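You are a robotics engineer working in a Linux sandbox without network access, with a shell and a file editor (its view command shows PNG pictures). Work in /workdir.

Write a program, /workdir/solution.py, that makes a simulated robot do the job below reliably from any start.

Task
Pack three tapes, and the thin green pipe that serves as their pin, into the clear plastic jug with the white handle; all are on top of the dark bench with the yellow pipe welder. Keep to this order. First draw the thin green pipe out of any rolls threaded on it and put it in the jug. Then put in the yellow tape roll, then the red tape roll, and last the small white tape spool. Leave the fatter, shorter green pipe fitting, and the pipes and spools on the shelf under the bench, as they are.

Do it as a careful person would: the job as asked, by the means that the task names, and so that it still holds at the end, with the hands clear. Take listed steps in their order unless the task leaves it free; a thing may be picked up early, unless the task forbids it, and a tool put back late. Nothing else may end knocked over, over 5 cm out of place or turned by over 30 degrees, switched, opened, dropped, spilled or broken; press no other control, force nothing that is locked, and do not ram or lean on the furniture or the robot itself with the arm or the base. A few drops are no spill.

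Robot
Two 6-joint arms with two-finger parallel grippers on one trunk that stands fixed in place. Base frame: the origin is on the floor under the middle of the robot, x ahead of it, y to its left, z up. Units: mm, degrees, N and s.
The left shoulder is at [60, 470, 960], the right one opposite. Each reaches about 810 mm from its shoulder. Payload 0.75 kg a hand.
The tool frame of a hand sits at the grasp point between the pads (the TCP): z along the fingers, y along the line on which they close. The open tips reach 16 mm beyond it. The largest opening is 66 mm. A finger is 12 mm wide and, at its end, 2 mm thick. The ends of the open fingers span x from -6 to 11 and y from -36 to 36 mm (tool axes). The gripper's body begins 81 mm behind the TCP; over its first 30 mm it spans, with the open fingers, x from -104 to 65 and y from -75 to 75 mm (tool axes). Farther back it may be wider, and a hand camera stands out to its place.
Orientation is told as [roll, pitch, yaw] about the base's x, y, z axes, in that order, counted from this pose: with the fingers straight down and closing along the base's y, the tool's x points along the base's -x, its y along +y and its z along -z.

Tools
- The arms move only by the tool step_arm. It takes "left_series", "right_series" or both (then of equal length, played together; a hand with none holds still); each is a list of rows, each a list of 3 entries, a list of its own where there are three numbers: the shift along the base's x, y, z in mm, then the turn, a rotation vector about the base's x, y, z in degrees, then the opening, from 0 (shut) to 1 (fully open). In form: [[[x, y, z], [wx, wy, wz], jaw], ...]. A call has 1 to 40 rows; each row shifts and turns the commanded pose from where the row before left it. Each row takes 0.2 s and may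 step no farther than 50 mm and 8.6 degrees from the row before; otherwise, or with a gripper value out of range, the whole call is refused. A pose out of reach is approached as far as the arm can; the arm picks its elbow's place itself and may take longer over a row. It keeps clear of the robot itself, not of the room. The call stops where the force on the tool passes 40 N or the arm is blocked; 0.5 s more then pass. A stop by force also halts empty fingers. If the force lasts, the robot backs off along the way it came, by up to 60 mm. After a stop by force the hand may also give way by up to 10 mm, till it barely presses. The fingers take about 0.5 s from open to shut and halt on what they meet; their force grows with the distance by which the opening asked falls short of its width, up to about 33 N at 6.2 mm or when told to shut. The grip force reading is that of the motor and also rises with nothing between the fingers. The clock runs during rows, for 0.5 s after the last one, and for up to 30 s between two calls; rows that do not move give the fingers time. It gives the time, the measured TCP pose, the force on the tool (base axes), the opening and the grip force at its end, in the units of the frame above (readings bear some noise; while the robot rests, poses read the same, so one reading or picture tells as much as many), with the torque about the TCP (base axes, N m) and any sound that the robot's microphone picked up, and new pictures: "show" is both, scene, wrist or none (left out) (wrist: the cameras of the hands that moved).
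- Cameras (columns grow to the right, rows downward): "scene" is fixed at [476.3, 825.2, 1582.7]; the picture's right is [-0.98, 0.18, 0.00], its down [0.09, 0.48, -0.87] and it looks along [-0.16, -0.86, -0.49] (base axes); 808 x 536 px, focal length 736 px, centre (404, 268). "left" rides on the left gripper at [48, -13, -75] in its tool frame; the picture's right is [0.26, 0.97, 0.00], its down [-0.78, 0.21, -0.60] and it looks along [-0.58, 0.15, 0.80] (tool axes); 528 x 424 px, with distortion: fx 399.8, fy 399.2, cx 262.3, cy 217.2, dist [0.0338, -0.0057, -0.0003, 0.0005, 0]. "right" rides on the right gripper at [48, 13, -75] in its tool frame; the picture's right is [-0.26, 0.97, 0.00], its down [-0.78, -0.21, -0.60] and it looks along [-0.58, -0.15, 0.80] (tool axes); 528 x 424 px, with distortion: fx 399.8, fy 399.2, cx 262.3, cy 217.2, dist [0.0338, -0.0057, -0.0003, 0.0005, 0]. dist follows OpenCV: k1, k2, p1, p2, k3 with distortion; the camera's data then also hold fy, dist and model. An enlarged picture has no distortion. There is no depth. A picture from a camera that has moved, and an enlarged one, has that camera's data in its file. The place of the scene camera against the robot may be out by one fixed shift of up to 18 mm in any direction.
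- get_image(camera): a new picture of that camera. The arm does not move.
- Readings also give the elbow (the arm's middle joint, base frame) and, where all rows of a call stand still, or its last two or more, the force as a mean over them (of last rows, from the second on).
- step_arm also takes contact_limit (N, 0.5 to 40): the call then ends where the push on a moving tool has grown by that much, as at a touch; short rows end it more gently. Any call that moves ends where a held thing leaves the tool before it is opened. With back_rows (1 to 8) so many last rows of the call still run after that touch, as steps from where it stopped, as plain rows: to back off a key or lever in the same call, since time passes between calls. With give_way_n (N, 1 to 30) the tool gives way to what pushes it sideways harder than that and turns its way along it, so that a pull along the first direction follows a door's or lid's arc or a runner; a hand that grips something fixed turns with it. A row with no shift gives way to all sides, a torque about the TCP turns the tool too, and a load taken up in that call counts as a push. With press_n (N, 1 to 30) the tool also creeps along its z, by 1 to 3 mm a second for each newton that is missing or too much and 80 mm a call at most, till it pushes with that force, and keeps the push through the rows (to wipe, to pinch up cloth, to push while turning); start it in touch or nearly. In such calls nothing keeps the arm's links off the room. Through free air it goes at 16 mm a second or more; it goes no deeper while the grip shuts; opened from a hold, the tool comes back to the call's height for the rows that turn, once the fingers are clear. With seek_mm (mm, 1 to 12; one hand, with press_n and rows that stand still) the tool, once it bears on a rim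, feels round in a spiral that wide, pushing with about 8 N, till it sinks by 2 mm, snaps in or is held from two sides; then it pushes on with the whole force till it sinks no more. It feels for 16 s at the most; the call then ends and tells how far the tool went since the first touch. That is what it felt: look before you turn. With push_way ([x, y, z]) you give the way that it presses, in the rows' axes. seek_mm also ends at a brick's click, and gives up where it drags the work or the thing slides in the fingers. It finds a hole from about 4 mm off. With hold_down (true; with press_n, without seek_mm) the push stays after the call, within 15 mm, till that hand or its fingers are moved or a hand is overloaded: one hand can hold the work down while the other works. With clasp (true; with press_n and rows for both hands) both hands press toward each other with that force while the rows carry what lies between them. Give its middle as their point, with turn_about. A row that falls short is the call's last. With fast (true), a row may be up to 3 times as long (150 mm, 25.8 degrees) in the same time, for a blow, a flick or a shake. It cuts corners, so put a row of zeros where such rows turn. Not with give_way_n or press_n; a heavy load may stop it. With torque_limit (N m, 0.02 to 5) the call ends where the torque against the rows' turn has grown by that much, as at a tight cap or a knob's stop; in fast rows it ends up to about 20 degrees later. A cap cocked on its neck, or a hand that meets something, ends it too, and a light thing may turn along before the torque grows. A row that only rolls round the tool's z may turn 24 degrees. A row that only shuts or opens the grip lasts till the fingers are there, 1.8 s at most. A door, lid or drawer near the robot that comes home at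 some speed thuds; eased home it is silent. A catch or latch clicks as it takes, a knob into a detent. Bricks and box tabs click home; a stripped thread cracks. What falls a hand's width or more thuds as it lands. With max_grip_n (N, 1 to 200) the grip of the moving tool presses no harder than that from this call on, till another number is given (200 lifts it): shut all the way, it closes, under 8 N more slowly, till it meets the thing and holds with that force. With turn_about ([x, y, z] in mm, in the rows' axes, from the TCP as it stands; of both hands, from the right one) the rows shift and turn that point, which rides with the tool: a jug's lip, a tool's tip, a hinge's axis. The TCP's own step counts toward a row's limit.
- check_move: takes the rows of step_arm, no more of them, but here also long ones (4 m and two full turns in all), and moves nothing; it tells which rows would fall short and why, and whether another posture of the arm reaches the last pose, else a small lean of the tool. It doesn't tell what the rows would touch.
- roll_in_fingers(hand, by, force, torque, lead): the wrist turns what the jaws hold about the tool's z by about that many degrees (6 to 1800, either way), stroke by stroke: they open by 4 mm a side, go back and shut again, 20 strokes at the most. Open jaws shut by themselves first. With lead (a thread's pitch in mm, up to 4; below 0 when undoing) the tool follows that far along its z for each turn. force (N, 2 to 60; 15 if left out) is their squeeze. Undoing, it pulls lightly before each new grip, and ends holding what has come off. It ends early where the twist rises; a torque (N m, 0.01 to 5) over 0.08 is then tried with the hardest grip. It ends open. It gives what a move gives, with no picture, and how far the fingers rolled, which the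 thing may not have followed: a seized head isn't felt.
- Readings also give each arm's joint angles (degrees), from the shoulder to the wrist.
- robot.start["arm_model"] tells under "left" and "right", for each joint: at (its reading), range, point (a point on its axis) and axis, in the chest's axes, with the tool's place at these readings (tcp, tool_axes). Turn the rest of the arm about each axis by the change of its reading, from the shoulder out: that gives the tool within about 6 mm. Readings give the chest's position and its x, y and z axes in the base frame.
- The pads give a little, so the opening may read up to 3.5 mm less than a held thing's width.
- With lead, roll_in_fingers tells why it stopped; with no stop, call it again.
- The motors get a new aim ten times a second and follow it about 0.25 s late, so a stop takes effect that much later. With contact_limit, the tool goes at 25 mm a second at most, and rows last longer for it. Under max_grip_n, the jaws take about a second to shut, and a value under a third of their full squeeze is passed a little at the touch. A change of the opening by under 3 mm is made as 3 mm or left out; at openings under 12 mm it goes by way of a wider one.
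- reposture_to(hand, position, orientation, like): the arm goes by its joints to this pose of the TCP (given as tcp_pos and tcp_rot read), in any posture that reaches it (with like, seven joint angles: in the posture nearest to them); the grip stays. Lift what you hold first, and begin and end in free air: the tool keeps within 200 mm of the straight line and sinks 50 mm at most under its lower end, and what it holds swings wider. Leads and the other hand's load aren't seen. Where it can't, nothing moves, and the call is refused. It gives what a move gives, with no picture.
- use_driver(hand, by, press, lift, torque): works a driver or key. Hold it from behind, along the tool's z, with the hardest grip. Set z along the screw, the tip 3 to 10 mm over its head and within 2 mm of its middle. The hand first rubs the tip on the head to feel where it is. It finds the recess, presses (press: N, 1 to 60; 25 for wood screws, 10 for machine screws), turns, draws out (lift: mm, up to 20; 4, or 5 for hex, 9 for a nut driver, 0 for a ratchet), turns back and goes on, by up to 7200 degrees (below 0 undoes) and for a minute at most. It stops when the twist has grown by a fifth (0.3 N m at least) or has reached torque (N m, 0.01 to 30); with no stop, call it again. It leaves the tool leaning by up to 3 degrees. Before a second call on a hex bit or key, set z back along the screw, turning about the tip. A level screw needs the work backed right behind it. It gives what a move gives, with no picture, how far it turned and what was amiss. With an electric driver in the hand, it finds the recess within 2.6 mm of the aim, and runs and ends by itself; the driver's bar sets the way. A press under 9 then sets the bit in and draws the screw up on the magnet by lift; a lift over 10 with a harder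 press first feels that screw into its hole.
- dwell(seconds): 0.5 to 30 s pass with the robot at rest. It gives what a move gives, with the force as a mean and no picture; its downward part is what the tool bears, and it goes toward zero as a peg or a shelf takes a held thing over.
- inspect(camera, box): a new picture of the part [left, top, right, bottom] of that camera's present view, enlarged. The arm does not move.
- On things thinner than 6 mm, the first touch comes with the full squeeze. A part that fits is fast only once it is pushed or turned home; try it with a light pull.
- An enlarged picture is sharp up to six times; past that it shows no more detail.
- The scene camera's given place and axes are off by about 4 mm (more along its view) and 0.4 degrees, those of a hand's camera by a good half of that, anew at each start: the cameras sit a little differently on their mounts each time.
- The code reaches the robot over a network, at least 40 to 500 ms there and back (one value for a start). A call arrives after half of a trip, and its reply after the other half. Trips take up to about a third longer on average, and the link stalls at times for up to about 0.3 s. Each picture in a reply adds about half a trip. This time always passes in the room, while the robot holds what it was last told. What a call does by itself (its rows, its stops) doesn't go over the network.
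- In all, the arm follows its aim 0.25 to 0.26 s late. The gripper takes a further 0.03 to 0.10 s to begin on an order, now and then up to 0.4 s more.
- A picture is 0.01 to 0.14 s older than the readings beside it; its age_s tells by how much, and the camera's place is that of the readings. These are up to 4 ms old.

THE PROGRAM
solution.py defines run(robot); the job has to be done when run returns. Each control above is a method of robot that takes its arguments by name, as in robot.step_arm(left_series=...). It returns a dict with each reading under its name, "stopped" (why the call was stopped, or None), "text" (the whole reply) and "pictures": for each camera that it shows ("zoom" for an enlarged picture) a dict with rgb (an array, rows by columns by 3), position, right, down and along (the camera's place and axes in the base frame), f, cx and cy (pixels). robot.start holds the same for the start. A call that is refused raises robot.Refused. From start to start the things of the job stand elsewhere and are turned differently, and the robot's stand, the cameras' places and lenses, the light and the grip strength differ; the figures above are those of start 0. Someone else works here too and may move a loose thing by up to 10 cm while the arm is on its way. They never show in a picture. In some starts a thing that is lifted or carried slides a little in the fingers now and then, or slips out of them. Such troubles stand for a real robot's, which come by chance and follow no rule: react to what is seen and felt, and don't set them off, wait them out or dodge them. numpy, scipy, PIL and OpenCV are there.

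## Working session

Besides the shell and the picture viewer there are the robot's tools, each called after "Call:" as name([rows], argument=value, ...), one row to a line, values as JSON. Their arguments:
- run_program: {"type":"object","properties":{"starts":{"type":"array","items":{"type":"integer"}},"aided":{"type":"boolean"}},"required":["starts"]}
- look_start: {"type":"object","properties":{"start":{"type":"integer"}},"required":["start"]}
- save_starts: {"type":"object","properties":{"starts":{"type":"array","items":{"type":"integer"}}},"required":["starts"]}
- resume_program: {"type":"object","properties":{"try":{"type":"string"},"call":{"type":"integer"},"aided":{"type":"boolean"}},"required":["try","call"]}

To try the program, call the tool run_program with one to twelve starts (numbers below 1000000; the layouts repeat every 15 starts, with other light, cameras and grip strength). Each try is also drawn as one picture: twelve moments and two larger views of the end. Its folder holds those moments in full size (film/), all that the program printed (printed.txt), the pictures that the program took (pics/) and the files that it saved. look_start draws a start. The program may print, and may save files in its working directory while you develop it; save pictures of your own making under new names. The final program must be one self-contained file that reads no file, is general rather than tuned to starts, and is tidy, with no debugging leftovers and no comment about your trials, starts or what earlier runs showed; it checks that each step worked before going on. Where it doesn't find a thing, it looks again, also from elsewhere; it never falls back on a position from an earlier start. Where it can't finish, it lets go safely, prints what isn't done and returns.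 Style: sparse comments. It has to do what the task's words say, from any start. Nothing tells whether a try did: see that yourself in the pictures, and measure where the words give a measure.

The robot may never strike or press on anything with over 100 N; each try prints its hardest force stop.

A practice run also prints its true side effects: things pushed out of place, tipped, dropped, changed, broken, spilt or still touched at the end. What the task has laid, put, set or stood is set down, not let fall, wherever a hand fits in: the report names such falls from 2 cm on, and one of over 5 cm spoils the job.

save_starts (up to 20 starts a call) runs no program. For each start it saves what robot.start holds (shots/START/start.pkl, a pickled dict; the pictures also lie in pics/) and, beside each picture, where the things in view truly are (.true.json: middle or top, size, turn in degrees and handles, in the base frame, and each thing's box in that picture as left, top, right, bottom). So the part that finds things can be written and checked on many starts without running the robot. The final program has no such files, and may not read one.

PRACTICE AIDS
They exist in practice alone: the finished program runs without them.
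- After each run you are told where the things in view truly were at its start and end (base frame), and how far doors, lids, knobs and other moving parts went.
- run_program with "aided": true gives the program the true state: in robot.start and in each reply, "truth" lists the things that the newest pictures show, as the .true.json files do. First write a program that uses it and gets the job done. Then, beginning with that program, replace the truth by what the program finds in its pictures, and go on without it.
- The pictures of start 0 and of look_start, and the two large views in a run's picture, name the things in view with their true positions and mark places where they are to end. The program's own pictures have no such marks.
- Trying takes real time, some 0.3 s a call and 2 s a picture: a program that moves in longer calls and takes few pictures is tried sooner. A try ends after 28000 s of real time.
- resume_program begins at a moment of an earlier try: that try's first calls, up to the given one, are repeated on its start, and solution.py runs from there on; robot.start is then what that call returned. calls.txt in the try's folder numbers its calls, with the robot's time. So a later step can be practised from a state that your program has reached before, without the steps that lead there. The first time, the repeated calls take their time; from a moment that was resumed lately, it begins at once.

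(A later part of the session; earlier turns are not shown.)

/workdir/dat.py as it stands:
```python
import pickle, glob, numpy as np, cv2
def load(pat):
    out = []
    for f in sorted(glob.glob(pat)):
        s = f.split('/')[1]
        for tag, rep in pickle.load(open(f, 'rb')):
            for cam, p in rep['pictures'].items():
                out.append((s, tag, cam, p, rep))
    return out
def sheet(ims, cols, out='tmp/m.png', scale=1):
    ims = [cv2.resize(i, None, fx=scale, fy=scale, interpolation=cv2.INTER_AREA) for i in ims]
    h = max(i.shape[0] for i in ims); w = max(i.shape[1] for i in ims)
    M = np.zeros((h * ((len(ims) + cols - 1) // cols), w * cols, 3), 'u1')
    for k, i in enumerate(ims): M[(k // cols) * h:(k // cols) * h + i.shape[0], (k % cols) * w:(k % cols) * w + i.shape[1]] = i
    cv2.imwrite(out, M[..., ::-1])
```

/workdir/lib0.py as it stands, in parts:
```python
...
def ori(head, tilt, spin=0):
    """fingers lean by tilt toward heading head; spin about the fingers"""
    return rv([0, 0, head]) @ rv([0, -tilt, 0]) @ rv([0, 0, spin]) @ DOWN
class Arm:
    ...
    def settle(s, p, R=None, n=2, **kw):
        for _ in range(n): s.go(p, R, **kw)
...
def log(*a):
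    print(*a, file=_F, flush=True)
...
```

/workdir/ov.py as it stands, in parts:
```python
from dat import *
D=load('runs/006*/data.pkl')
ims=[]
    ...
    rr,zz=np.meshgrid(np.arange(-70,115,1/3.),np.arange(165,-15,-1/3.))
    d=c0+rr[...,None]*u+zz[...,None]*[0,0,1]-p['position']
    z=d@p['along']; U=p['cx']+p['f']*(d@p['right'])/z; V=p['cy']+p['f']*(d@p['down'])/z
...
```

```bash
mkdir -p /workdir/src; cd /workdir; cat > src/a_base.py <<'E'
import cv2
import numpy as np
from scipy.spatial.transform import Rotation

UP = np.array([0.0, 0.0, 1.0])
FINGERS_DOWN = np.diag([-1.0, 1.0, -1.0])


def unit(v):
    v = np.asarray(v, float)
    return v / np.maximum(np.linalg.norm(v, axis=-1, keepdims=True), 1e-9)


def dot(a, b):
    return (a * b).sum(-1)


def rotation(vector):
    return Rotation.from_rotvec(vector, degrees=True).as_matrix()


def turn_of(R):
    return Rotation.from_matrix(R).as_rotvec(degrees=True)


def level(degrees):
    a = np.radians(degrees)
    return np.stack([np.cos(a), np.sin(a), np.zeros_like(a)], -1)


def heading_of(v):
    return np.degrees(np.arctan2(v[..., 1], v[..., 0]))


def frame_along(z):
    z = unit(z)
    x = unit(np.cross(np.where(abs(z[..., 1:2]) < 0.9, [0, 1, 0], [1, 0, 0]), z))
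    return np.stack([x, np.cross(z, x), z], -1)


def ramp(x, zero, one):
    return np.clip((x - zero) / (one - zero), 0, 1)


def grid(*axes):
    return [a.ravel() for a in np.meshgrid(*axes, indexing="ij")]
E
cat > src/b_shapes.py <<'E'
class Ring:
    """A roll, spool or pipe: a hollow cylinder about its own z."""

    def __init__(self, colour, radius, hole, height, core=None):
        self.colour, self.radius, self.hole, self.height, self.core = colour, radius, hole, height, core

    def distance(self, q):
        r = np.hypot(q[..., 0], q[..., 1])
        a = np.maximum(r - self.radius, self.hole - r)
        b = abs(q[..., 2]) - self.height / 2
        return np.hypot(np.maximum(a, 0), np.maximum(b, 0)) + np.minimum(np.maximum(a, b), 0)

    def outline(self, eye, step):
        parts = [side_lines(eye, self.radius, self.radius, self.height, step)]
        for end in (-1, 1):
            q, along, out, ds = circle(self.radius, end * self.height / 2, step)
            cap = end * eye[:, None, 2] > self.height / 2
            wall = dot(out, eye[:, None] - q) > 0
            parts.append((q, along, out + end * UP, ds * (cap != wall)))
        if self.core:
            q, along, out, ds = circle(self.core, 0, step)
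            face = np.sign(eye[:, None, 2:]) * self.height / 2 * UP
            facing = abs(unit(eye)[:, None, 2]) - self.height / 2 / np.linalg.norm(eye, axis=-1)[:, None]
            parts.append((q + face, along, -out, ds * ramp(facing, 0.1, 0.3)))
        return join(eye, parts, 0)


class Jug:
    """A clear, slightly conical beaker with a white handle toward its own x."""

    colour, radius, foot, height, wall, floor, tube = "white", 58.0, 52.0, 150.0, 2.0, 4.0, 6.2
    handle = np.array([[58, 0, 54], [84, 0, 54], [91.5, 0, 51], [94.5, 0, 43], [94.5, 0, -23],
                       [91.5, 0, -31], [84, 0, -34], [55, 0, -34]], float)

    def distance(self, q):
        r, z = np.hypot(q[..., 0], q[..., 1]), q[..., 2] + self.height / 2
        a = r - self.foot - (self.radius - self.foot) * np.clip(z / self.height, 0, 1)
        wall = np.hypot(np.maximum(abs(a + self.wall / 2) - self.wall / 2, 0), np.maximum(z - self.height, 0))
        lo, hi = self.handle.min(0) - self.tube, self.handle.max(0) + self.tube
        grip = np.linalg.norm(q - np.clip(q, [self.radius, lo[1], lo[2]], hi), axis=-1)
        return np.minimum(np.minimum(wall, grip), np.maximum(a, z - self.floor))

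    def outline(self, eye, step):
        body = [side_lines(eye, self.foot, self.radius, self.height, step),
                circle(self.radius, self.height / 2, step)]
        q, along, out, ds = circle(self.foot, -self.height / 2, step)
        body.append((q, along, out, ds * (dot(out, eye[:, None] - q) > 0)))
        lengths = np.r_[0, np.cumsum(np.linalg.norm(np.diff(self.handle, axis=0), axis=1))]
        s = np.arange(step / 4, lengths[-1], step / 2)
        line = np.stack([np.interp(s, lengths, c) for c in self.handle.T], -1)
        along = unit(np.gradient(line, axis=0))
        out = unit(np.cross(along, eye[:, None] - line))
        return join(eye, body + [(line + k * self.tube * out, along, k * out, step / 2) for k in (-1, 1)], len(body))


def circle(radius, z, step):
    n = max(8, int(2 * np.pi * radius / step))
    out = level(np.arange(n) * 360 / n)
    return radius * out + z * UP, np.cross(UP, out), out, 2 * np.pi * radius / n


def side_lines(eye, low, high, height, step):
    n = max(2, int(height / step))
    t = np.tile((np.arange(n) + 0.5) / n, 2)
    radius = low + (high - low) * (eye[:, 2] / height + 0.5)
    cosine = radius / np.maximum(np.hypot(eye[:, 0], eye[:, 1]), 1e-6)
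    out = level(heading_of(eye)[:, None] + np.degrees(np.arccos(np.clip(cosine, -1, 1)))[:, None] * np.repeat([-1, 1], n))
    q = (low + (high - low) * t)[:, None] * out + (t[:, None] - 0.5) * height * UP
    return q, unit((high - low) * out + height * UP), out, height / n * (cosine < 1)[:, None]


def join(eye, parts, clear_parts):
    """Outline points, their outward normals across the view, their lengths, and which are of clear plastic."""
    points, normals, lengths, clear = [], [], [], []
    for k, (q, along, out, ds) in enumerate(parts):
        across = np.cross(along, unit(eye[:, None] - q))
        points.append(np.broadcast_to(q, across.shape))
        normals.append(unit(across) * np.sign(dot(across, out))[..., None])
        lengths.append(ds * np.linalg.norm(across, axis=-1))
        clear.append(np.full(across.shape[1], k < clear_parts))
    return np.hstack(points), np.hstack(normals), np.hstack(lengths), np.hstack(clear)


SHAPES = {"pipe": Ring("green", 10, 6.5, 110), "yellow": Ring("yellow", 31, 16, 19, 19),
          "red": Ring("red", 31, 16, 19, 19), "white": Ring("white", 28, 10, 16.5, 12.5), "jug": Jug()}
E
cat > src/c_view.py <<'E'
class View:
    """One picture with its colour maps. Poses given to it are in the frame of the readings."""

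    def __init__(self, picture):
        rgb = picture["rgb"].astype(np.float32)
        self.f, self.centre = picture["f"], np.array([picture["cx"], picture["cy"]], float)
        if picture.get("dist") is not None:
            K = np.array([[self.f, 0, picture["cx"]], [0, picture["fy"], picture["cy"]], [0, 0, 1]])
            square = K.copy()
            square[1, 1] = self.f
            maps = cv2.initUndistortRectifyMap(K, np.array(picture["dist"]), None, square, rgb.shape[1::-1], cv2.CV_32FC1)
            rgb = cv2.remap(rgb, *maps, cv2.INTER_LINEAR, borderMode=cv2.BORDER_REPLICATE)
        self.eye = np.array(picture["position"], float)
        self.axes = Rotation.from_matrix(np.transpose([picture[k] for k in ("right", "down", "along")])).as_matrix()
        self.rgb = cv2.GaussianBlur(rgb, (0, 0), 0.8)
        hue, sat, val = cv2.split(cv2.cvtColor(self.rgb / 255, cv2.COLOR_RGB2HSV))
        vivid = ramp(val, 0.05, 0.12)
        self.colour = {
            "yellow": ramp(hue, 31, 41) * ramp(hue, 85, 70) * ramp(sat, 0.33, 0.52) * vivid,
            "red": ramp(abs((hue + 178) % 360 - 180), 18, 10) * ramp(sat, 0.42, 0.62) * vivid,
            "green": ramp(hue, 85, 108) * ramp(hue, 180, 163) * ramp(sat, 0.19, 0.35) * vivid,
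            "white": np.log(self.rgb.min(2) + 12) / 0.5}
        self.pale = ramp(sat, 0.42, 0.3)
        self.light = np.log(self.rgb.mean(2) + 25)
        self.open = np.zeros(hue.shape, np.float32)
        self.open[2:-2, 2:-2] = 1

    def project(self, points):
        q = (points - self.eye) @ self.axes
        return self.centre + self.f * q[..., :2] / np.maximum(q[..., 2:], 1)

    def ray(self, uv):
        q = (np.asarray(uv, float) - self.centre) / self.f
        return np.concatenate([q, np.ones_like(q[..., :1])], -1) @ self.axes.T

    def pixel(self, point):
        return max((point - self.eye) @ self.axes[:, 2], 20) / self.f

    def cover(self, points):
        hull = cv2.convexHull(np.clip(self.project(points), -9000, 9000).astype(np.int32))
        cv2.fillConvexPoly(self.open, hull, 0)

    def sample(self, image, points):
        uv = self.project(points).astype(np.float32)
        flat = np.resize(uv, (-(-uv.size // 2048), 1024, 2))
        values = cv2.remap(image, flat, None, cv2.INTER_LINEAR)
        return values.reshape(-1, *image.shape[2:])[:uv.size // 2].reshape(uv.shape[:-1] + image.shape[2:])

    def colour_step(self, colour, inner, outer):
        step = self.sample(self.colour[colour], inner) - self.sample(self.colour[colour], outer)
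        return np.clip(step, 0, 1) * (self.sample(self.pale, inner) if colour == "white" else 1)

    def outline(self, shape, p, R, step):
        q, n, length, clear = shape.outline(np.einsum("nji,nj->ni", R, self.eye - p), step)
        back = R.transpose(0, 2, 1)
        return p[:, None] + q @ back, n @ back, length, clear

    def scores(self, shape, p, R, gap):
        """How well each of many rough poses matches the picture."""
        scores = []
        for k in range(0, len(p), 2000):
            q, n, length, clear = self.outline(shape, p[k:k + 2000], R[k:k + 2000], 9)
            q, n, length = q[:, ~clear], n[:, ~clear], length[:, ~clear]
            seen = length * self.sample(self.open, q + gap * n) * self.sample(self.open, q - gap * n)
            hits = seen * self.colour_step(shape.colour, q - gap * n, q + gap * n)
            scores.append(hits.sum(1) / (0.6 * seen.sum(1) + 0.4 * length.sum(1) + 1e-6))
        return np.concatenate(scores)

    def edges(self, shape, p, R, span, others):
        """Edge strength along the normals of a shape's outline."""
        pixel = self.pixel(p)
        q, n, length, clear = self.outline(shape, p[None], R[None], max(2.5, 2 * pixel))
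        keep = length[0] > 0
        q, n, length, clear = q[0, keep], n[0, keep], length[0, keep], clear[keep]
        hidden = np.zeros(len(q), bool)
        sight = q[:, None] + unit(self.eye - q)[:, None] * np.arange(3, 130, 3.0)[:, None]
        for other, centre, axes in others:
            hidden |= other.distance((sight - centre) @ axes).min(1) < -0.7
        stride = max(0.35 * pixel, span / 40)
        t = np.arange(-np.ceil(span / stride), np.ceil(span / stride) + 1) * stride
        at = q[:, None] + t[:, None] * n[:, None]
        near, far = max(0.8 * pixel, stride) * n[:, None], max(2 * pixel, 0.9) * n[:, None]
        slope = np.linalg.norm(self.sample(self.rgb, at + near) - self.sample(self.rgb, at - near), axis=-1)
        strength = self.colour_step(shape.colour, at - far, at + far) * ramp(slope, 2, 10)
        if clear.any():
            faint = abs(self.sample(self.light, at + near) - self.sample(self.light, at - near))
            slope[clear] = faint[clear]
            strength[clear] = 0.6 * ramp(faint[clear], 0.008, 0.05)
        peak = np.zeros(slope.shape, bool)
        peak[:, 1:-1] = (slope[:, 1:-1] > slope[:, :-2]) & (slope[:, 1:-1] >= slope[:, 2:])
        free = self.sample(self.open, at + far) * self.sample(self.open, at - far)
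        seen = length * ~hidden * free[:, len(t) // 2]
        return q, n, t, strength * peak * free, seen, length, clear

    def fit(self, shape, p, R, others=(), sway=4.0, span=6.0):
        """Refines a pose on the picture's edges; sway is the doubt about its tilt in degrees."""
        start, R0, pixel = p, R, self.pixel(p)
        doubt = np.diag(1 / np.square([40, 40, 40, sway, sway, 30]))
        for width in np.geomspace(max(span, 4 * pixel), max(1.5, 2.5 * pixel), 4):
            q, n, t, strength, seen, length, clear = self.edges(shape, p, R, width, others)
            J = np.hstack([n, np.radians(np.cross(q - p, n))])
            own = np.kron(np.eye(2), R)
            prior, pull = own @ doubt @ own.T, np.r_[start - p, turn_of(R0 @ R.T)]
            change = np.zeros(6)
            for sigma in np.geomspace(width / 1.5, width / 4, 6):
                like = strength ** 2 * np.exp(-0.5 * ((t - (J @ change)[:, None]) / sigma) ** 2)
                mass = like.sum(1)
                weight = seen / 10 * mass / (mass + 0.15) / (0.25 + 0.25 * pixel ** 2)
                information = J.T @ (weight[:, None] * J)
                change = np.linalg.solve(information + prior, J.T @ (weight * (like @ t) / (mass + 1e-9)) + prior @ pull)
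            p, R = p + change[:3], rotation(change[3:]) @ R
        hit = (strength * (abs(t - (J @ change)[:, None]) < max(0.8, 1.2 * pixel))).max(1, initial=0)
        match = [(hit * seen)[part].sum() / (seen[part].sum() + 1e-6) for part in (~clear, clear)]
        shown = [seen[part].sum() / (length[part].sum() + 1e-6) for part in (~clear, clear)]
        return Sighting(p, R, information, match, shown)


class Sighting:
    def __init__(self, p, R, information, match, shown):
        self.p, self.R, self.information, self.match, self.shown = p, R, information, match, shown
E
cat > dev.py <<'E'
import glob
for _f in sorted(glob.glob('/workdir/src/[a-c]_*.py')): exec(compile(open(_f).read(), _f, 'exec'))
from dat import load, sheet
def truth(rep):
    o = {}
    for t in rep['truth']:
        c = np.array(t['centre'])
        if t['name'] == 'plastic jug': o['jug'] = (c - 22 * level(t['yaw']), rotation([0, 0, t['yaw']]))
        if t['name'] == 'short water pipe': o['pipe'] = (c, np.eye(3))
        if t['name'] == 'insulating tape': o['red' if 'yellow' in o else 'yellow'] = (c + [0,0,.4], np.eye(3))
        if t['name'] == 'thread tape': o['white'] = (c, np.eye(3))
    return o
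def draw(im, v, shape, p, R, col):
    q, n, l, c = v.outline(shape, p[None], R[None], 4)
    for u in v.project(q[0][l[0] > 0]):
        if abs(u).max() < 3000: cv2.circle(im, (int(round(u[0] * 4)), int(round(u[1] * 4))), 3, col, -1, cv2.LINE_AA, 2)
E
cat > t1.py <<'E'
from dev import *
D=load('runs/006*/data.pkl'); ims=[]
for s,t,c,p,r in D:
    if t=='start': T=truth(r)
    if t not in('zjug',): continue
    v=View(p); J=SHAPES['jug']; p0,R0=T['jug']
    x,y,z=grid(*[np.arange(-18,19,3.)]*3); P=p0+np.c_[x,y,z]
    sc=v.scores(J,P,np.repeat(R0[None],len(P),0),3)
    f=v.fit(J,P[sc.argmax()],R0,sway=.5)
    print(s,np.round(f.p-p0,1),np.round(turn_of(f.R@R0.T),1),np.round(f.match,2),round(sc.max(),2))
    im=v.rgb.astype('u1').copy(); draw(im,v,J,f.p,f.R,(255,0,255)); ims.append(im)
sheet(ims[:6],3,scale=.7)
for s,t,c,p,r in D:
    if t=='start': T=truth(r)
    if t!='zstack': continue
    v=View(p); out=[]
    for k in ['yellow','red','white','pipe']:
        p0,R0=T[k]
        if k=='yellow':
            x,y,z=grid(*[np.arange(-18,19,3.)]*3); P=p0+np.c_[x,y,z]
            sc=v.scores(SHAPES[k],P,np.repeat(R0[None],len(P),0),3); off=P[sc.argmax()]-p0
        f=v.fit(SHAPES[k],p0+off,R0,[(SHAPES[j],T[j][0]+off,T[j][1]) for j in T if j not in(k,'jug')],sway=.5)
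        if k=='yellow': off=f.p-p0
        out.append(f'{k[0]} {np.round(f.p-p0,1)} {f.match[0]:.2f} {f.shown[0]:.2f}')
    print(s[4:],*out)
E
python3 t1.py
```

```text
006_start20 [ 7.3 -3.   7.2] [-0.3  0.4  0.2] [0.54 0.56] 0.61
006_start21 [4.9 2.4 9.8] [ 0.1 -0.1  0.2] [0.86 0.45] 0.87
006_start22 [13.4  9.4 10.5] [ 0.6 -0.  -0.6] [0.73 0.55] 0.92
006_start23 [-14.2  -4.2 -16.3] [ 0.  -0.   0.3] [0.1  0.06] 0.21
006_start24 [-2.2 16.6 10.5] [ 0.1 -0.2  0.3] [0.11 0.38] 0.23
006_start25 [-9.1 15.1 -1.7] [0.5 0.4 0.1] [0.51 0.53] 0.75
006_start26 [  8.3 -17.1  -2.3] [-0.1 -0.1  0.5] [0.28 0.18] 0.38
006_start27 [ 14.6 -23.   16.3] [-0.8 -0.1 -0. ] [0.71 0.54] 0.94
start20 y [ 8.3 -1.  11.4] 0.63 0.94 r [ 8.7 -0.7 14.1] 0.66 0.37 w [ 9.5 -1.1 18.2] 0.58 0.11 p [ 6.8 -3.7  0.2] 0.47 0.70
start21 y [ 4.  10.2 17. ] 0.76 0.87 r [ 4.2  9.3 16.5] 0.75 0.41 w [ 5.4  6.8 14.6] 0.85 0.37 p [ 9.9 -2.6  4.9] 0.74 0.41
start22 y [ 3.7  3.1 14.4] 0.72 0.86 r [ 3.4  3.1 15. ] 0.84 0.40 w [ 6.2  3.8 12.9] 0.92 0.35 p [17.9  6.3  3.8] 0.74 0.61
start23 y [-7.6  7.3 19.5] 0.77 0.86 r [-7.   6.3 19.1] 0.73 0.40 w [-5.5  3.9 17.5] 0.87 0.38 p [-2.7 -2.6 12.9] 0.96 0.45
start24 y [-3.6 14.3  5.2] 0.76 0.88 r [-4.  15.2  6.4] 0.79 0.41 w [-3.5 14.2  5.5] 0.91 0.34 p [ 0.7  2.3 -6.5] 0.96 0.39
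start25 y [-15.5   3.   14.1] 0.75 0.66 r [-11.8   6.3   7.3] 0.70 0.21 w [-11.6   6.3   7.6] 0.87 0.30 p [-6.7  8.7 -1.3] 0.66 0.65
start26 y [ 0.5 -1.3 13.2] 0.75 0.86 r [ 1.  -2.8 12.2] 0.83 0.40 w [ 2.1 -5.2 10.3] 0.88 0.36 p [ 3.5 -8.8  7.3] 0.88 0.44
start27 y [ 1.2 -5.  22.8] 0.88 0.86 r [ 3.  -9.  21.5] 0.92 0.43 w [ 3.6 -9.8 21.6] 0.94 0.40 p [  6.9 -18.7  18.4] 0.77 0.48
```

View /workdir/tmp/m.png

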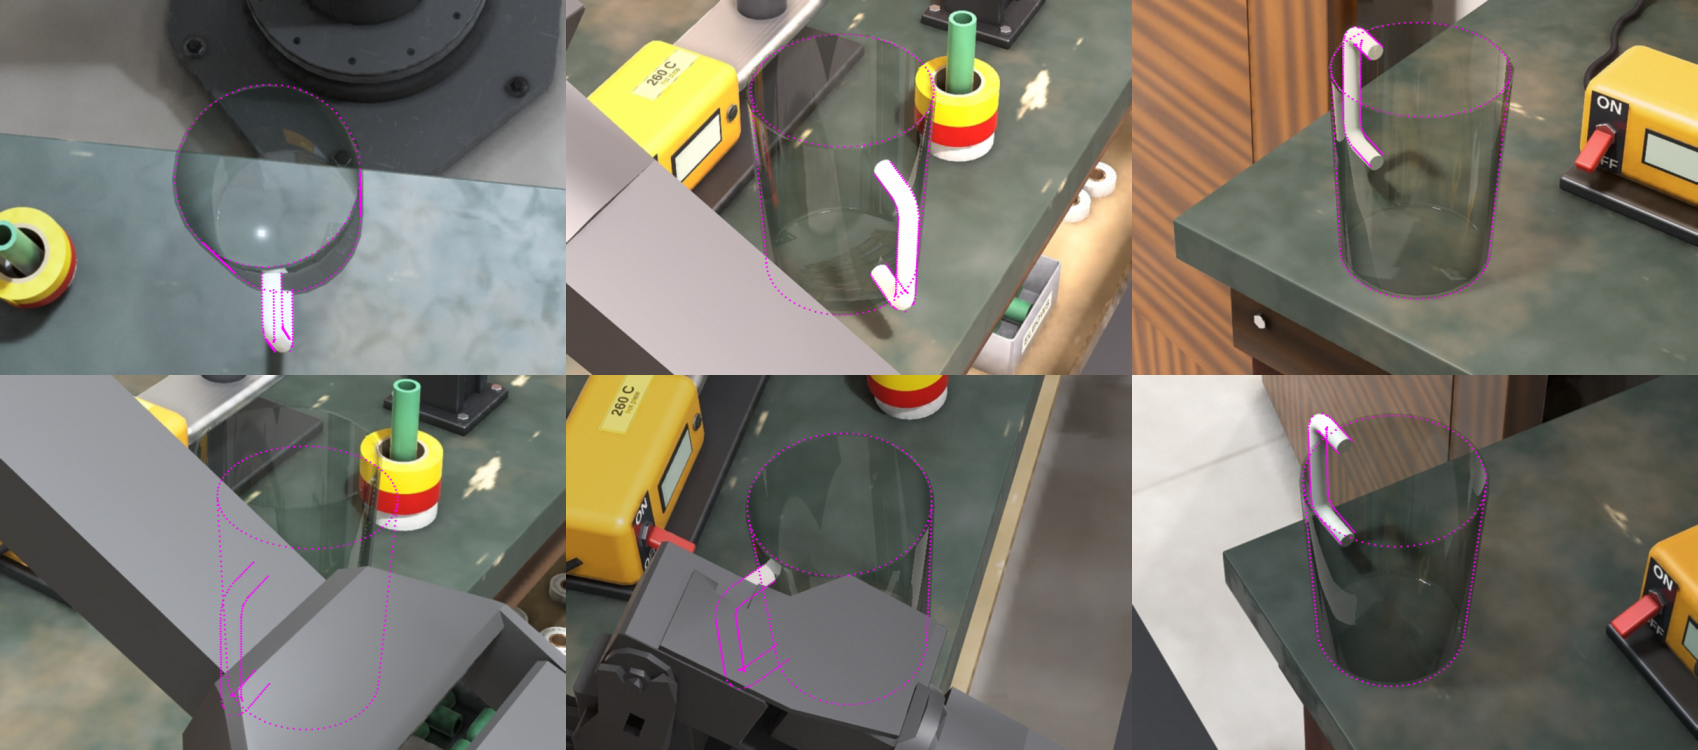

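```bash
cd /workdir; cat > t2.py <<'E'
from dev import *
import copy
D=load('runs/006*/data.pkl')
PAR=[('yellow','radius'),('yellow','height'),('yellow','core'),('pipe','radius'),('white','radius'),('jug','radius'),('jug','foot'),('jug','height'),('jug','tube'),('jug','hx'),('jug','hz1'),('jug','hz2')]
def bump(sh,a,d):
    sh=copy.copy(sh)
    if a in('hx','hz1','hz2'):
        h=sh.handle.copy()
        if a=='hx': h[1:-1,0]+=d
        if a=='hz1': h[:4,2]+=d
        if a=='hz2': h[4:,2]+=d
        sh.handle=h
    else: setattr(sh,a,getattr(sh,a)+d)
    return sh
starts={}
for s,t,c,p,r in D:
    if t=='start': starts.setdefault(s,{'T':truth(r)})
    if t in('zjug','zstack'): starts[s][t]=View(p)
starts={s:d for s,d in starts.items() if s[-2:] not in('23','26','24')}
off={}
for s,d in starts.items():
    p0,R0=d['T']['jug']; x,y,z=grid(*[np.arange(-18,19,3.)]*3); P=p0+np.c_[x,y,z]
    sc=d['zjug'].scores(SHAPES['jug'],P,np.repeat(R0[None],len(P),0),3)
    off[s]=d['zjug'].fit(SHAPES['jug'],P[sc.argmax()],R0,sway=.5).p-p0
rot={s:np.zeros(3) for s in starts}; own={(s,k):np.zeros(3) for s in starts for k in SHAPES}
for it in range(12):
    n=len(PAR)+len(starts)*21; H=np.eye(n)*1e-3; g=np.zeros(n)
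    for i,(s,d) in enumerate(starts.items()):
        b=len(PAR)+21*i; T=d['T']; Q=rotation(rot[s]); c0=T['pipe'][0]
        pose={k:(c0+Q@(T[k][0]-c0)+off[s]+own[s,k],Q@T[k][1]) for k in T}
        H[b+3:b+6,b+3:b+6]+=np.eye(3)/.3**2; g[b+3:b+6]-=rot[s]/.3**2
        for j,k in enumerate(SHAPES):
            o=b+6+3*j; H[o:o+3,o:o+3]+=np.eye(3)/.35**2; g[o:o+3]-=own[s,k]/.35**2
            v=d['zjug' if k=='jug' else 'zstack']; sh=SHAPES[k]; p,R=pose[k]
            w=4 if it<3 else 2
            q,nn,t,st,seen,L,cl=v.edges(sh,p,R,w,[(SHAPES[m],*pose[m]) for m in T if m not in(k,'jug')])
            like=st**2*np.exp(-.5*(t/(w/2.5))**2); mass=like.sum(1); wt=seen/10*mass/(mass+.15)/.1; tg=like@t/(mass+1e-9)
            J=np.zeros((len(q),n)); J[:,b:b+3]=nn; J[:,b+3:b+6]=np.radians(np.cross(q-c0,nn)); J[:,o:o+3]=nn
            stp=max(2.5,2*v.pixel(p)); q0,n0,l0,_=v.outline(sh,p[None],R[None],stp)
            for m,(kk,a) in enumerate(PAR):
                if kk==k or (kk,k)==('yellow','red'):
                    q1=v.outline(bump(sh,a,1e-4),p[None],R[None],stp)[0]
                    if q1.shape==q0.shape: J[:,m]=dot(q1-q0,n0)[0][l0[0]>0]/1e-4
            H+=J.T@(wt[:,None]*J); g+=J.T@(wt*tg)
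    dx=np.linalg.solve(H,g)
    for m,(k,a) in enumerate(PAR):
        SHAPES[k]=bump(SHAPES[k],a,dx[m])
        if k=='yellow': SHAPES['red']=bump(SHAPES['red'],a,dx[m])
    for i,s in enumerate(starts):
        b=len(PAR)+21*i; off[s]=off[s]+dx[b:b+3]; rot[s]=rot[s]+dx[b+3:b+6]
        for j,k in enumerate(SHAPES): own[s,k]=own[s,k]+dx[b+6+3*j:b+9+3*j]
for k,sh in SHAPES.items(): print(k,{a:np.round(b,2) for a,b in vars(sh).items() if not isinstance(b,(str,type(None)))})
for s in starts: print(s,np.round(off[s],1),np.round(rot[s],2))
E
python3 t2.py
```

```text
pipe {'radius': np.float64(9.65), 'hole': np.float64(6.5), 'height': np.int64(110)}
yellow {'radius': np.float64(30.99), 'hole': np.int64(16), 'height': np.float64(19.1), 'core': np.float64(20.32)}
red {'radius': np.float64(30.99), 'hole': np.int64(16), 'height': np.float64(19.1), 'core': np.float64(20.32)}
white {'radius': np.float64(27.87), 'hole': np.int64(10), 'height': np.float64(16.5), 'core': np.float64(12.5)}
jug {'radius': np.float64(58.42), 'foot': np.float64(50.49), 'height': np.float64(147.73), 'tube': np.float64(6.02), 'handle': array([[ 58.  ,   0.  ,  53.81],
       [ 82.36,   0.  ,  53.81],
       [ 89.86,   0.  ,  50.81],
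       [ 92.86,   0.  ,  42.81],
       [ 92.86,   0.  , -25.23],
       [ 89.86,   0.  , -33.23],
       [ 82.36,   0.  , -36.23],
       [ 55.  ,   0.  , -36.23]])}
006_start20 [ 7.9 -2.4  7.1] [ 0.09 -0.35 -0.03]
006_start21 [ 4.5  8.5 15.6] [-0.05  0.18  0.76]
006_start22 [ 2.3  2.7 16.3] [ 0.34  0.01 -0.42]
006_start25 [-12.4   5.4   9.3] [0.23 0.39 0.32]
006_start27 [  3.7 -10.3  21.3] [-0.19  0.14 -0.5 ]
```

```bash
cd /workdir; cat > exp5.py <<'E'
def run(robot):
    A = Arm(robot, "right")
    s = robot.start["pictures"]["scene"]
    data = []
    P = np.array([330, -150, 1120.])
    v = unit(P + [0, 0, 70] - s["position"]); h = np.degrees(np.arctan2(v[1], v[0])); e = np.degrees(np.arcsin(-v[2]))
    for spin, jaw in [(0, 66), (0, 14), (90, 14), (-90, 14)]:
        A.grip(jaw)
        R = ori(h, -e, spin)
        A.settle(P, R, show="wrist")
        rep = A.last
        d = P + [0, 0, 80] - s["position"]; m = s["f"] / (d @ s["along"]); r = 150
        u, w = s["cx"] + m * d @ s["right"], s["cy"] + m * d @ s["down"]
        box = [int(max(0, u - 1.3 * r * m)), int(max(0, w - r * m)), int(min(807, u + 1.3 * r * m)), int(min(535, w + r * m))]
        z = robot.inspect(camera="scene", box=box)
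        data.append((A.pose(), z["pictures"]["zoom"], rep))
    pickle.dump(data, open("hand.pkl", "wb"))
E
cat lib0.py exp5.py > solution.py
```

```text
(no output)
```

Call:
run_program(starts=[5], aided=true)

```text
start 5: the program ran to its end; ended at 22 s after 16 calls; force stops 0; side effects: none; picture: runs/007_start5/film.png
truly, at the start (base frame, mm): short water pipe middle [488.0, -140.0, 915.0], turned -90.0 degrees; plastic jug middle [461.0, 33.0, 935.0], turned 8.0 degrees; insulating tape middle [490.0, -140.0, 904.0], turned 90.0 degrees; insulating tape middle [490.0, -140.0, 885.0], turned 90.0 degrees; thread tape middle [488.0, -140.0, 868.0], turned 90.0 degrees; pipe socket fitting middle [538.0, -300.0, 908.0], turned -90.0 degrees
truly, at the end (base frame, mm): short water pipe middle [488.0, -140.0, 915.0], turned -90.0 degrees; plastic jug middle [461.0, 33.0, 935.0], turned 8.0 degrees; insulating tape middle [490.0, -140.0, 904.0], turned 90.0 degrees; insulating tape middle [490.0, -140.0, 885.0], turned 90.0 degrees; thread tape middle [488.0, -140.0, 868.0], turned 90.0 degrees; pipe welder switch middle [600.0, 75.0, 903.0], turned to -0.0 degrees (shut 0.0, open 50.0); pipe welder middle [658.0, -50.0, 906.0], turned -90.0 degrees
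truly, parts that move: pipe welder switch turns from 0 (shut) to 50 (open) degrees: -0 at the start, -0 to -0 on the way, -0 at the end
```

```bash
cd /workdir; cat > ov2.py <<'E'
from dev import *
import pickle
data=pickle.load(open(sorted(glob.glob('runs/*start5/hand.pkl'))[-1],'rb')); ims=[]
for k,((p,R),pic,rep) in enumerate(data[:3]):
    v=View(pic); S=2
    a,z=np.meshgrid(np.arange(-130,130,1/S),np.arange(-260,40,1/S))
    ax=1 if k<2 else 0
    im=v.sample(v.rgb,p+a[...,None]*R[:,ax]+z[...,None]*R[:,2])
    im=(255*(im/255.)**.55).astype('u1').copy()
    for x in range(-120,121,20):
        for y in range(-240,21,20): cv2.circle(im,((x+130)*S,(y+260)*S),2 if x==0 or y==0 else 1,(255,0,255),-1)
    ims.append(im); print(R.T@unit(p-v.eye), np.linalg.norm(p-v.eye))
sheet(ims,3)
E
python3 ov2.py
```

```text
[-9.97456757e-01  6.91529285e-04  7.12708925e-02] 998.1879682705056
[-0.99798608 -0.00318985  0.06335298] 997.7851672579624
[ 0.00641774 -0.99792207  0.06411206] 998.4217245232597
```

View /workdir/tmp/m.png

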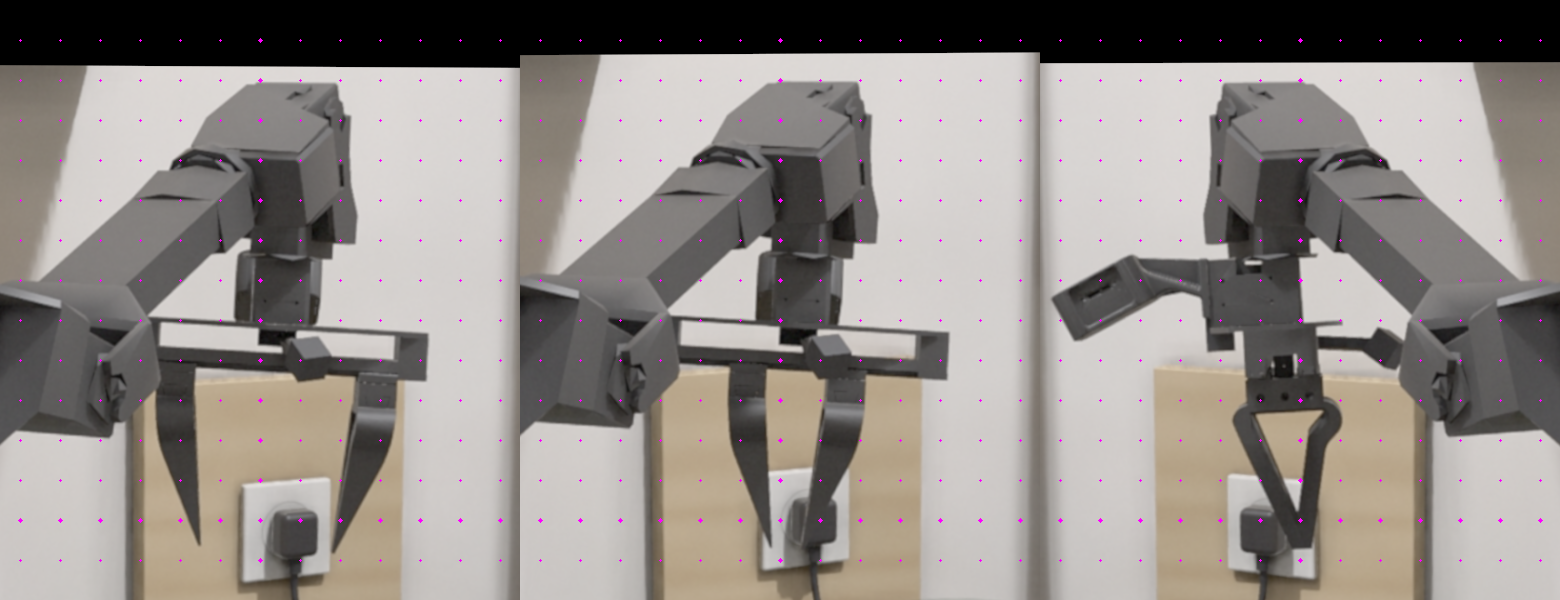

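```bash
cd /workdir; cat >> src/b_shapes.py <<'E'

# A finger's cross-sections in tool axes: z, least x, greatest x, inner and outer face beyond half the opening.
FINGER = np.array([[16, -2, 9, 0, 2], [0, -6.5, 12, 0.5, 9], [-20, -14, 17, 2.5, 17],
                   [-45, -25, 27, 5, 26], [-55, -26, 28, 6, 27], [-73, -19, 19, 6, 27]], float)


def finger_points(opening, sign, heights, across=2):
    z, u, v = grid(heights, np.linspace(0, 1, across), [0, 1])
    x0, x1, inner, outer = (np.interp(-z, -FINGER[:, 0], c) for c in FINGER.T[1:])
    return np.stack([x0 + u * (x1 - x0), sign * (opening / 2 + inner + v * (outer - inner)), z], -1)
E
cat >> dev.py <<'E'
def reading(rep, side):
    return np.array(rep[side + '_tcp_pos']), Rotation.from_euler('xyz', rep[side + '_tcp_rot'], degrees=True).as_matrix() @ FINGERS_DOWN
def mkview(cam, pic, rep):
    v = View(pic)
    if cam in ('left', 'right'):
        p, R = reading(rep, cam)
        for s in (-1, 1):
            v.cover(p + finger_points(rep[cam + '_gripper_width'], s, FINGER[:5, 0]) @ R.T)
    return v
E
cat > t3.py <<'E'
from dev import *
import pickle
D=load('runs/006*/data.pkl'); ims=[]
for s,t,c,p,r in D:
    if t=='jug' and s[-2:] in('20','21'):
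        v=mkview(c,p,r); ims.append(v)
for (p,R),pic,rep in pickle.load(open('runs/007_start5/hand.pkl','rb'))[:2]: ims.append(mkview('right',rep['pictures']['right'],rep))
out=[]
for v in ims:
    im=(255*(v.rgb/255)**.5).astype('u1'); cs,_=cv2.findContours(v.open.astype('u1'),cv2.RETR_LIST,cv2.CHAIN_APPROX_NONE); cv2.drawContours(im,cs,-1,(255,0,255),1); out.append(im)
sheet(out,3,scale=.9)
E
python3 t3.py
```

```text
(no output)
```

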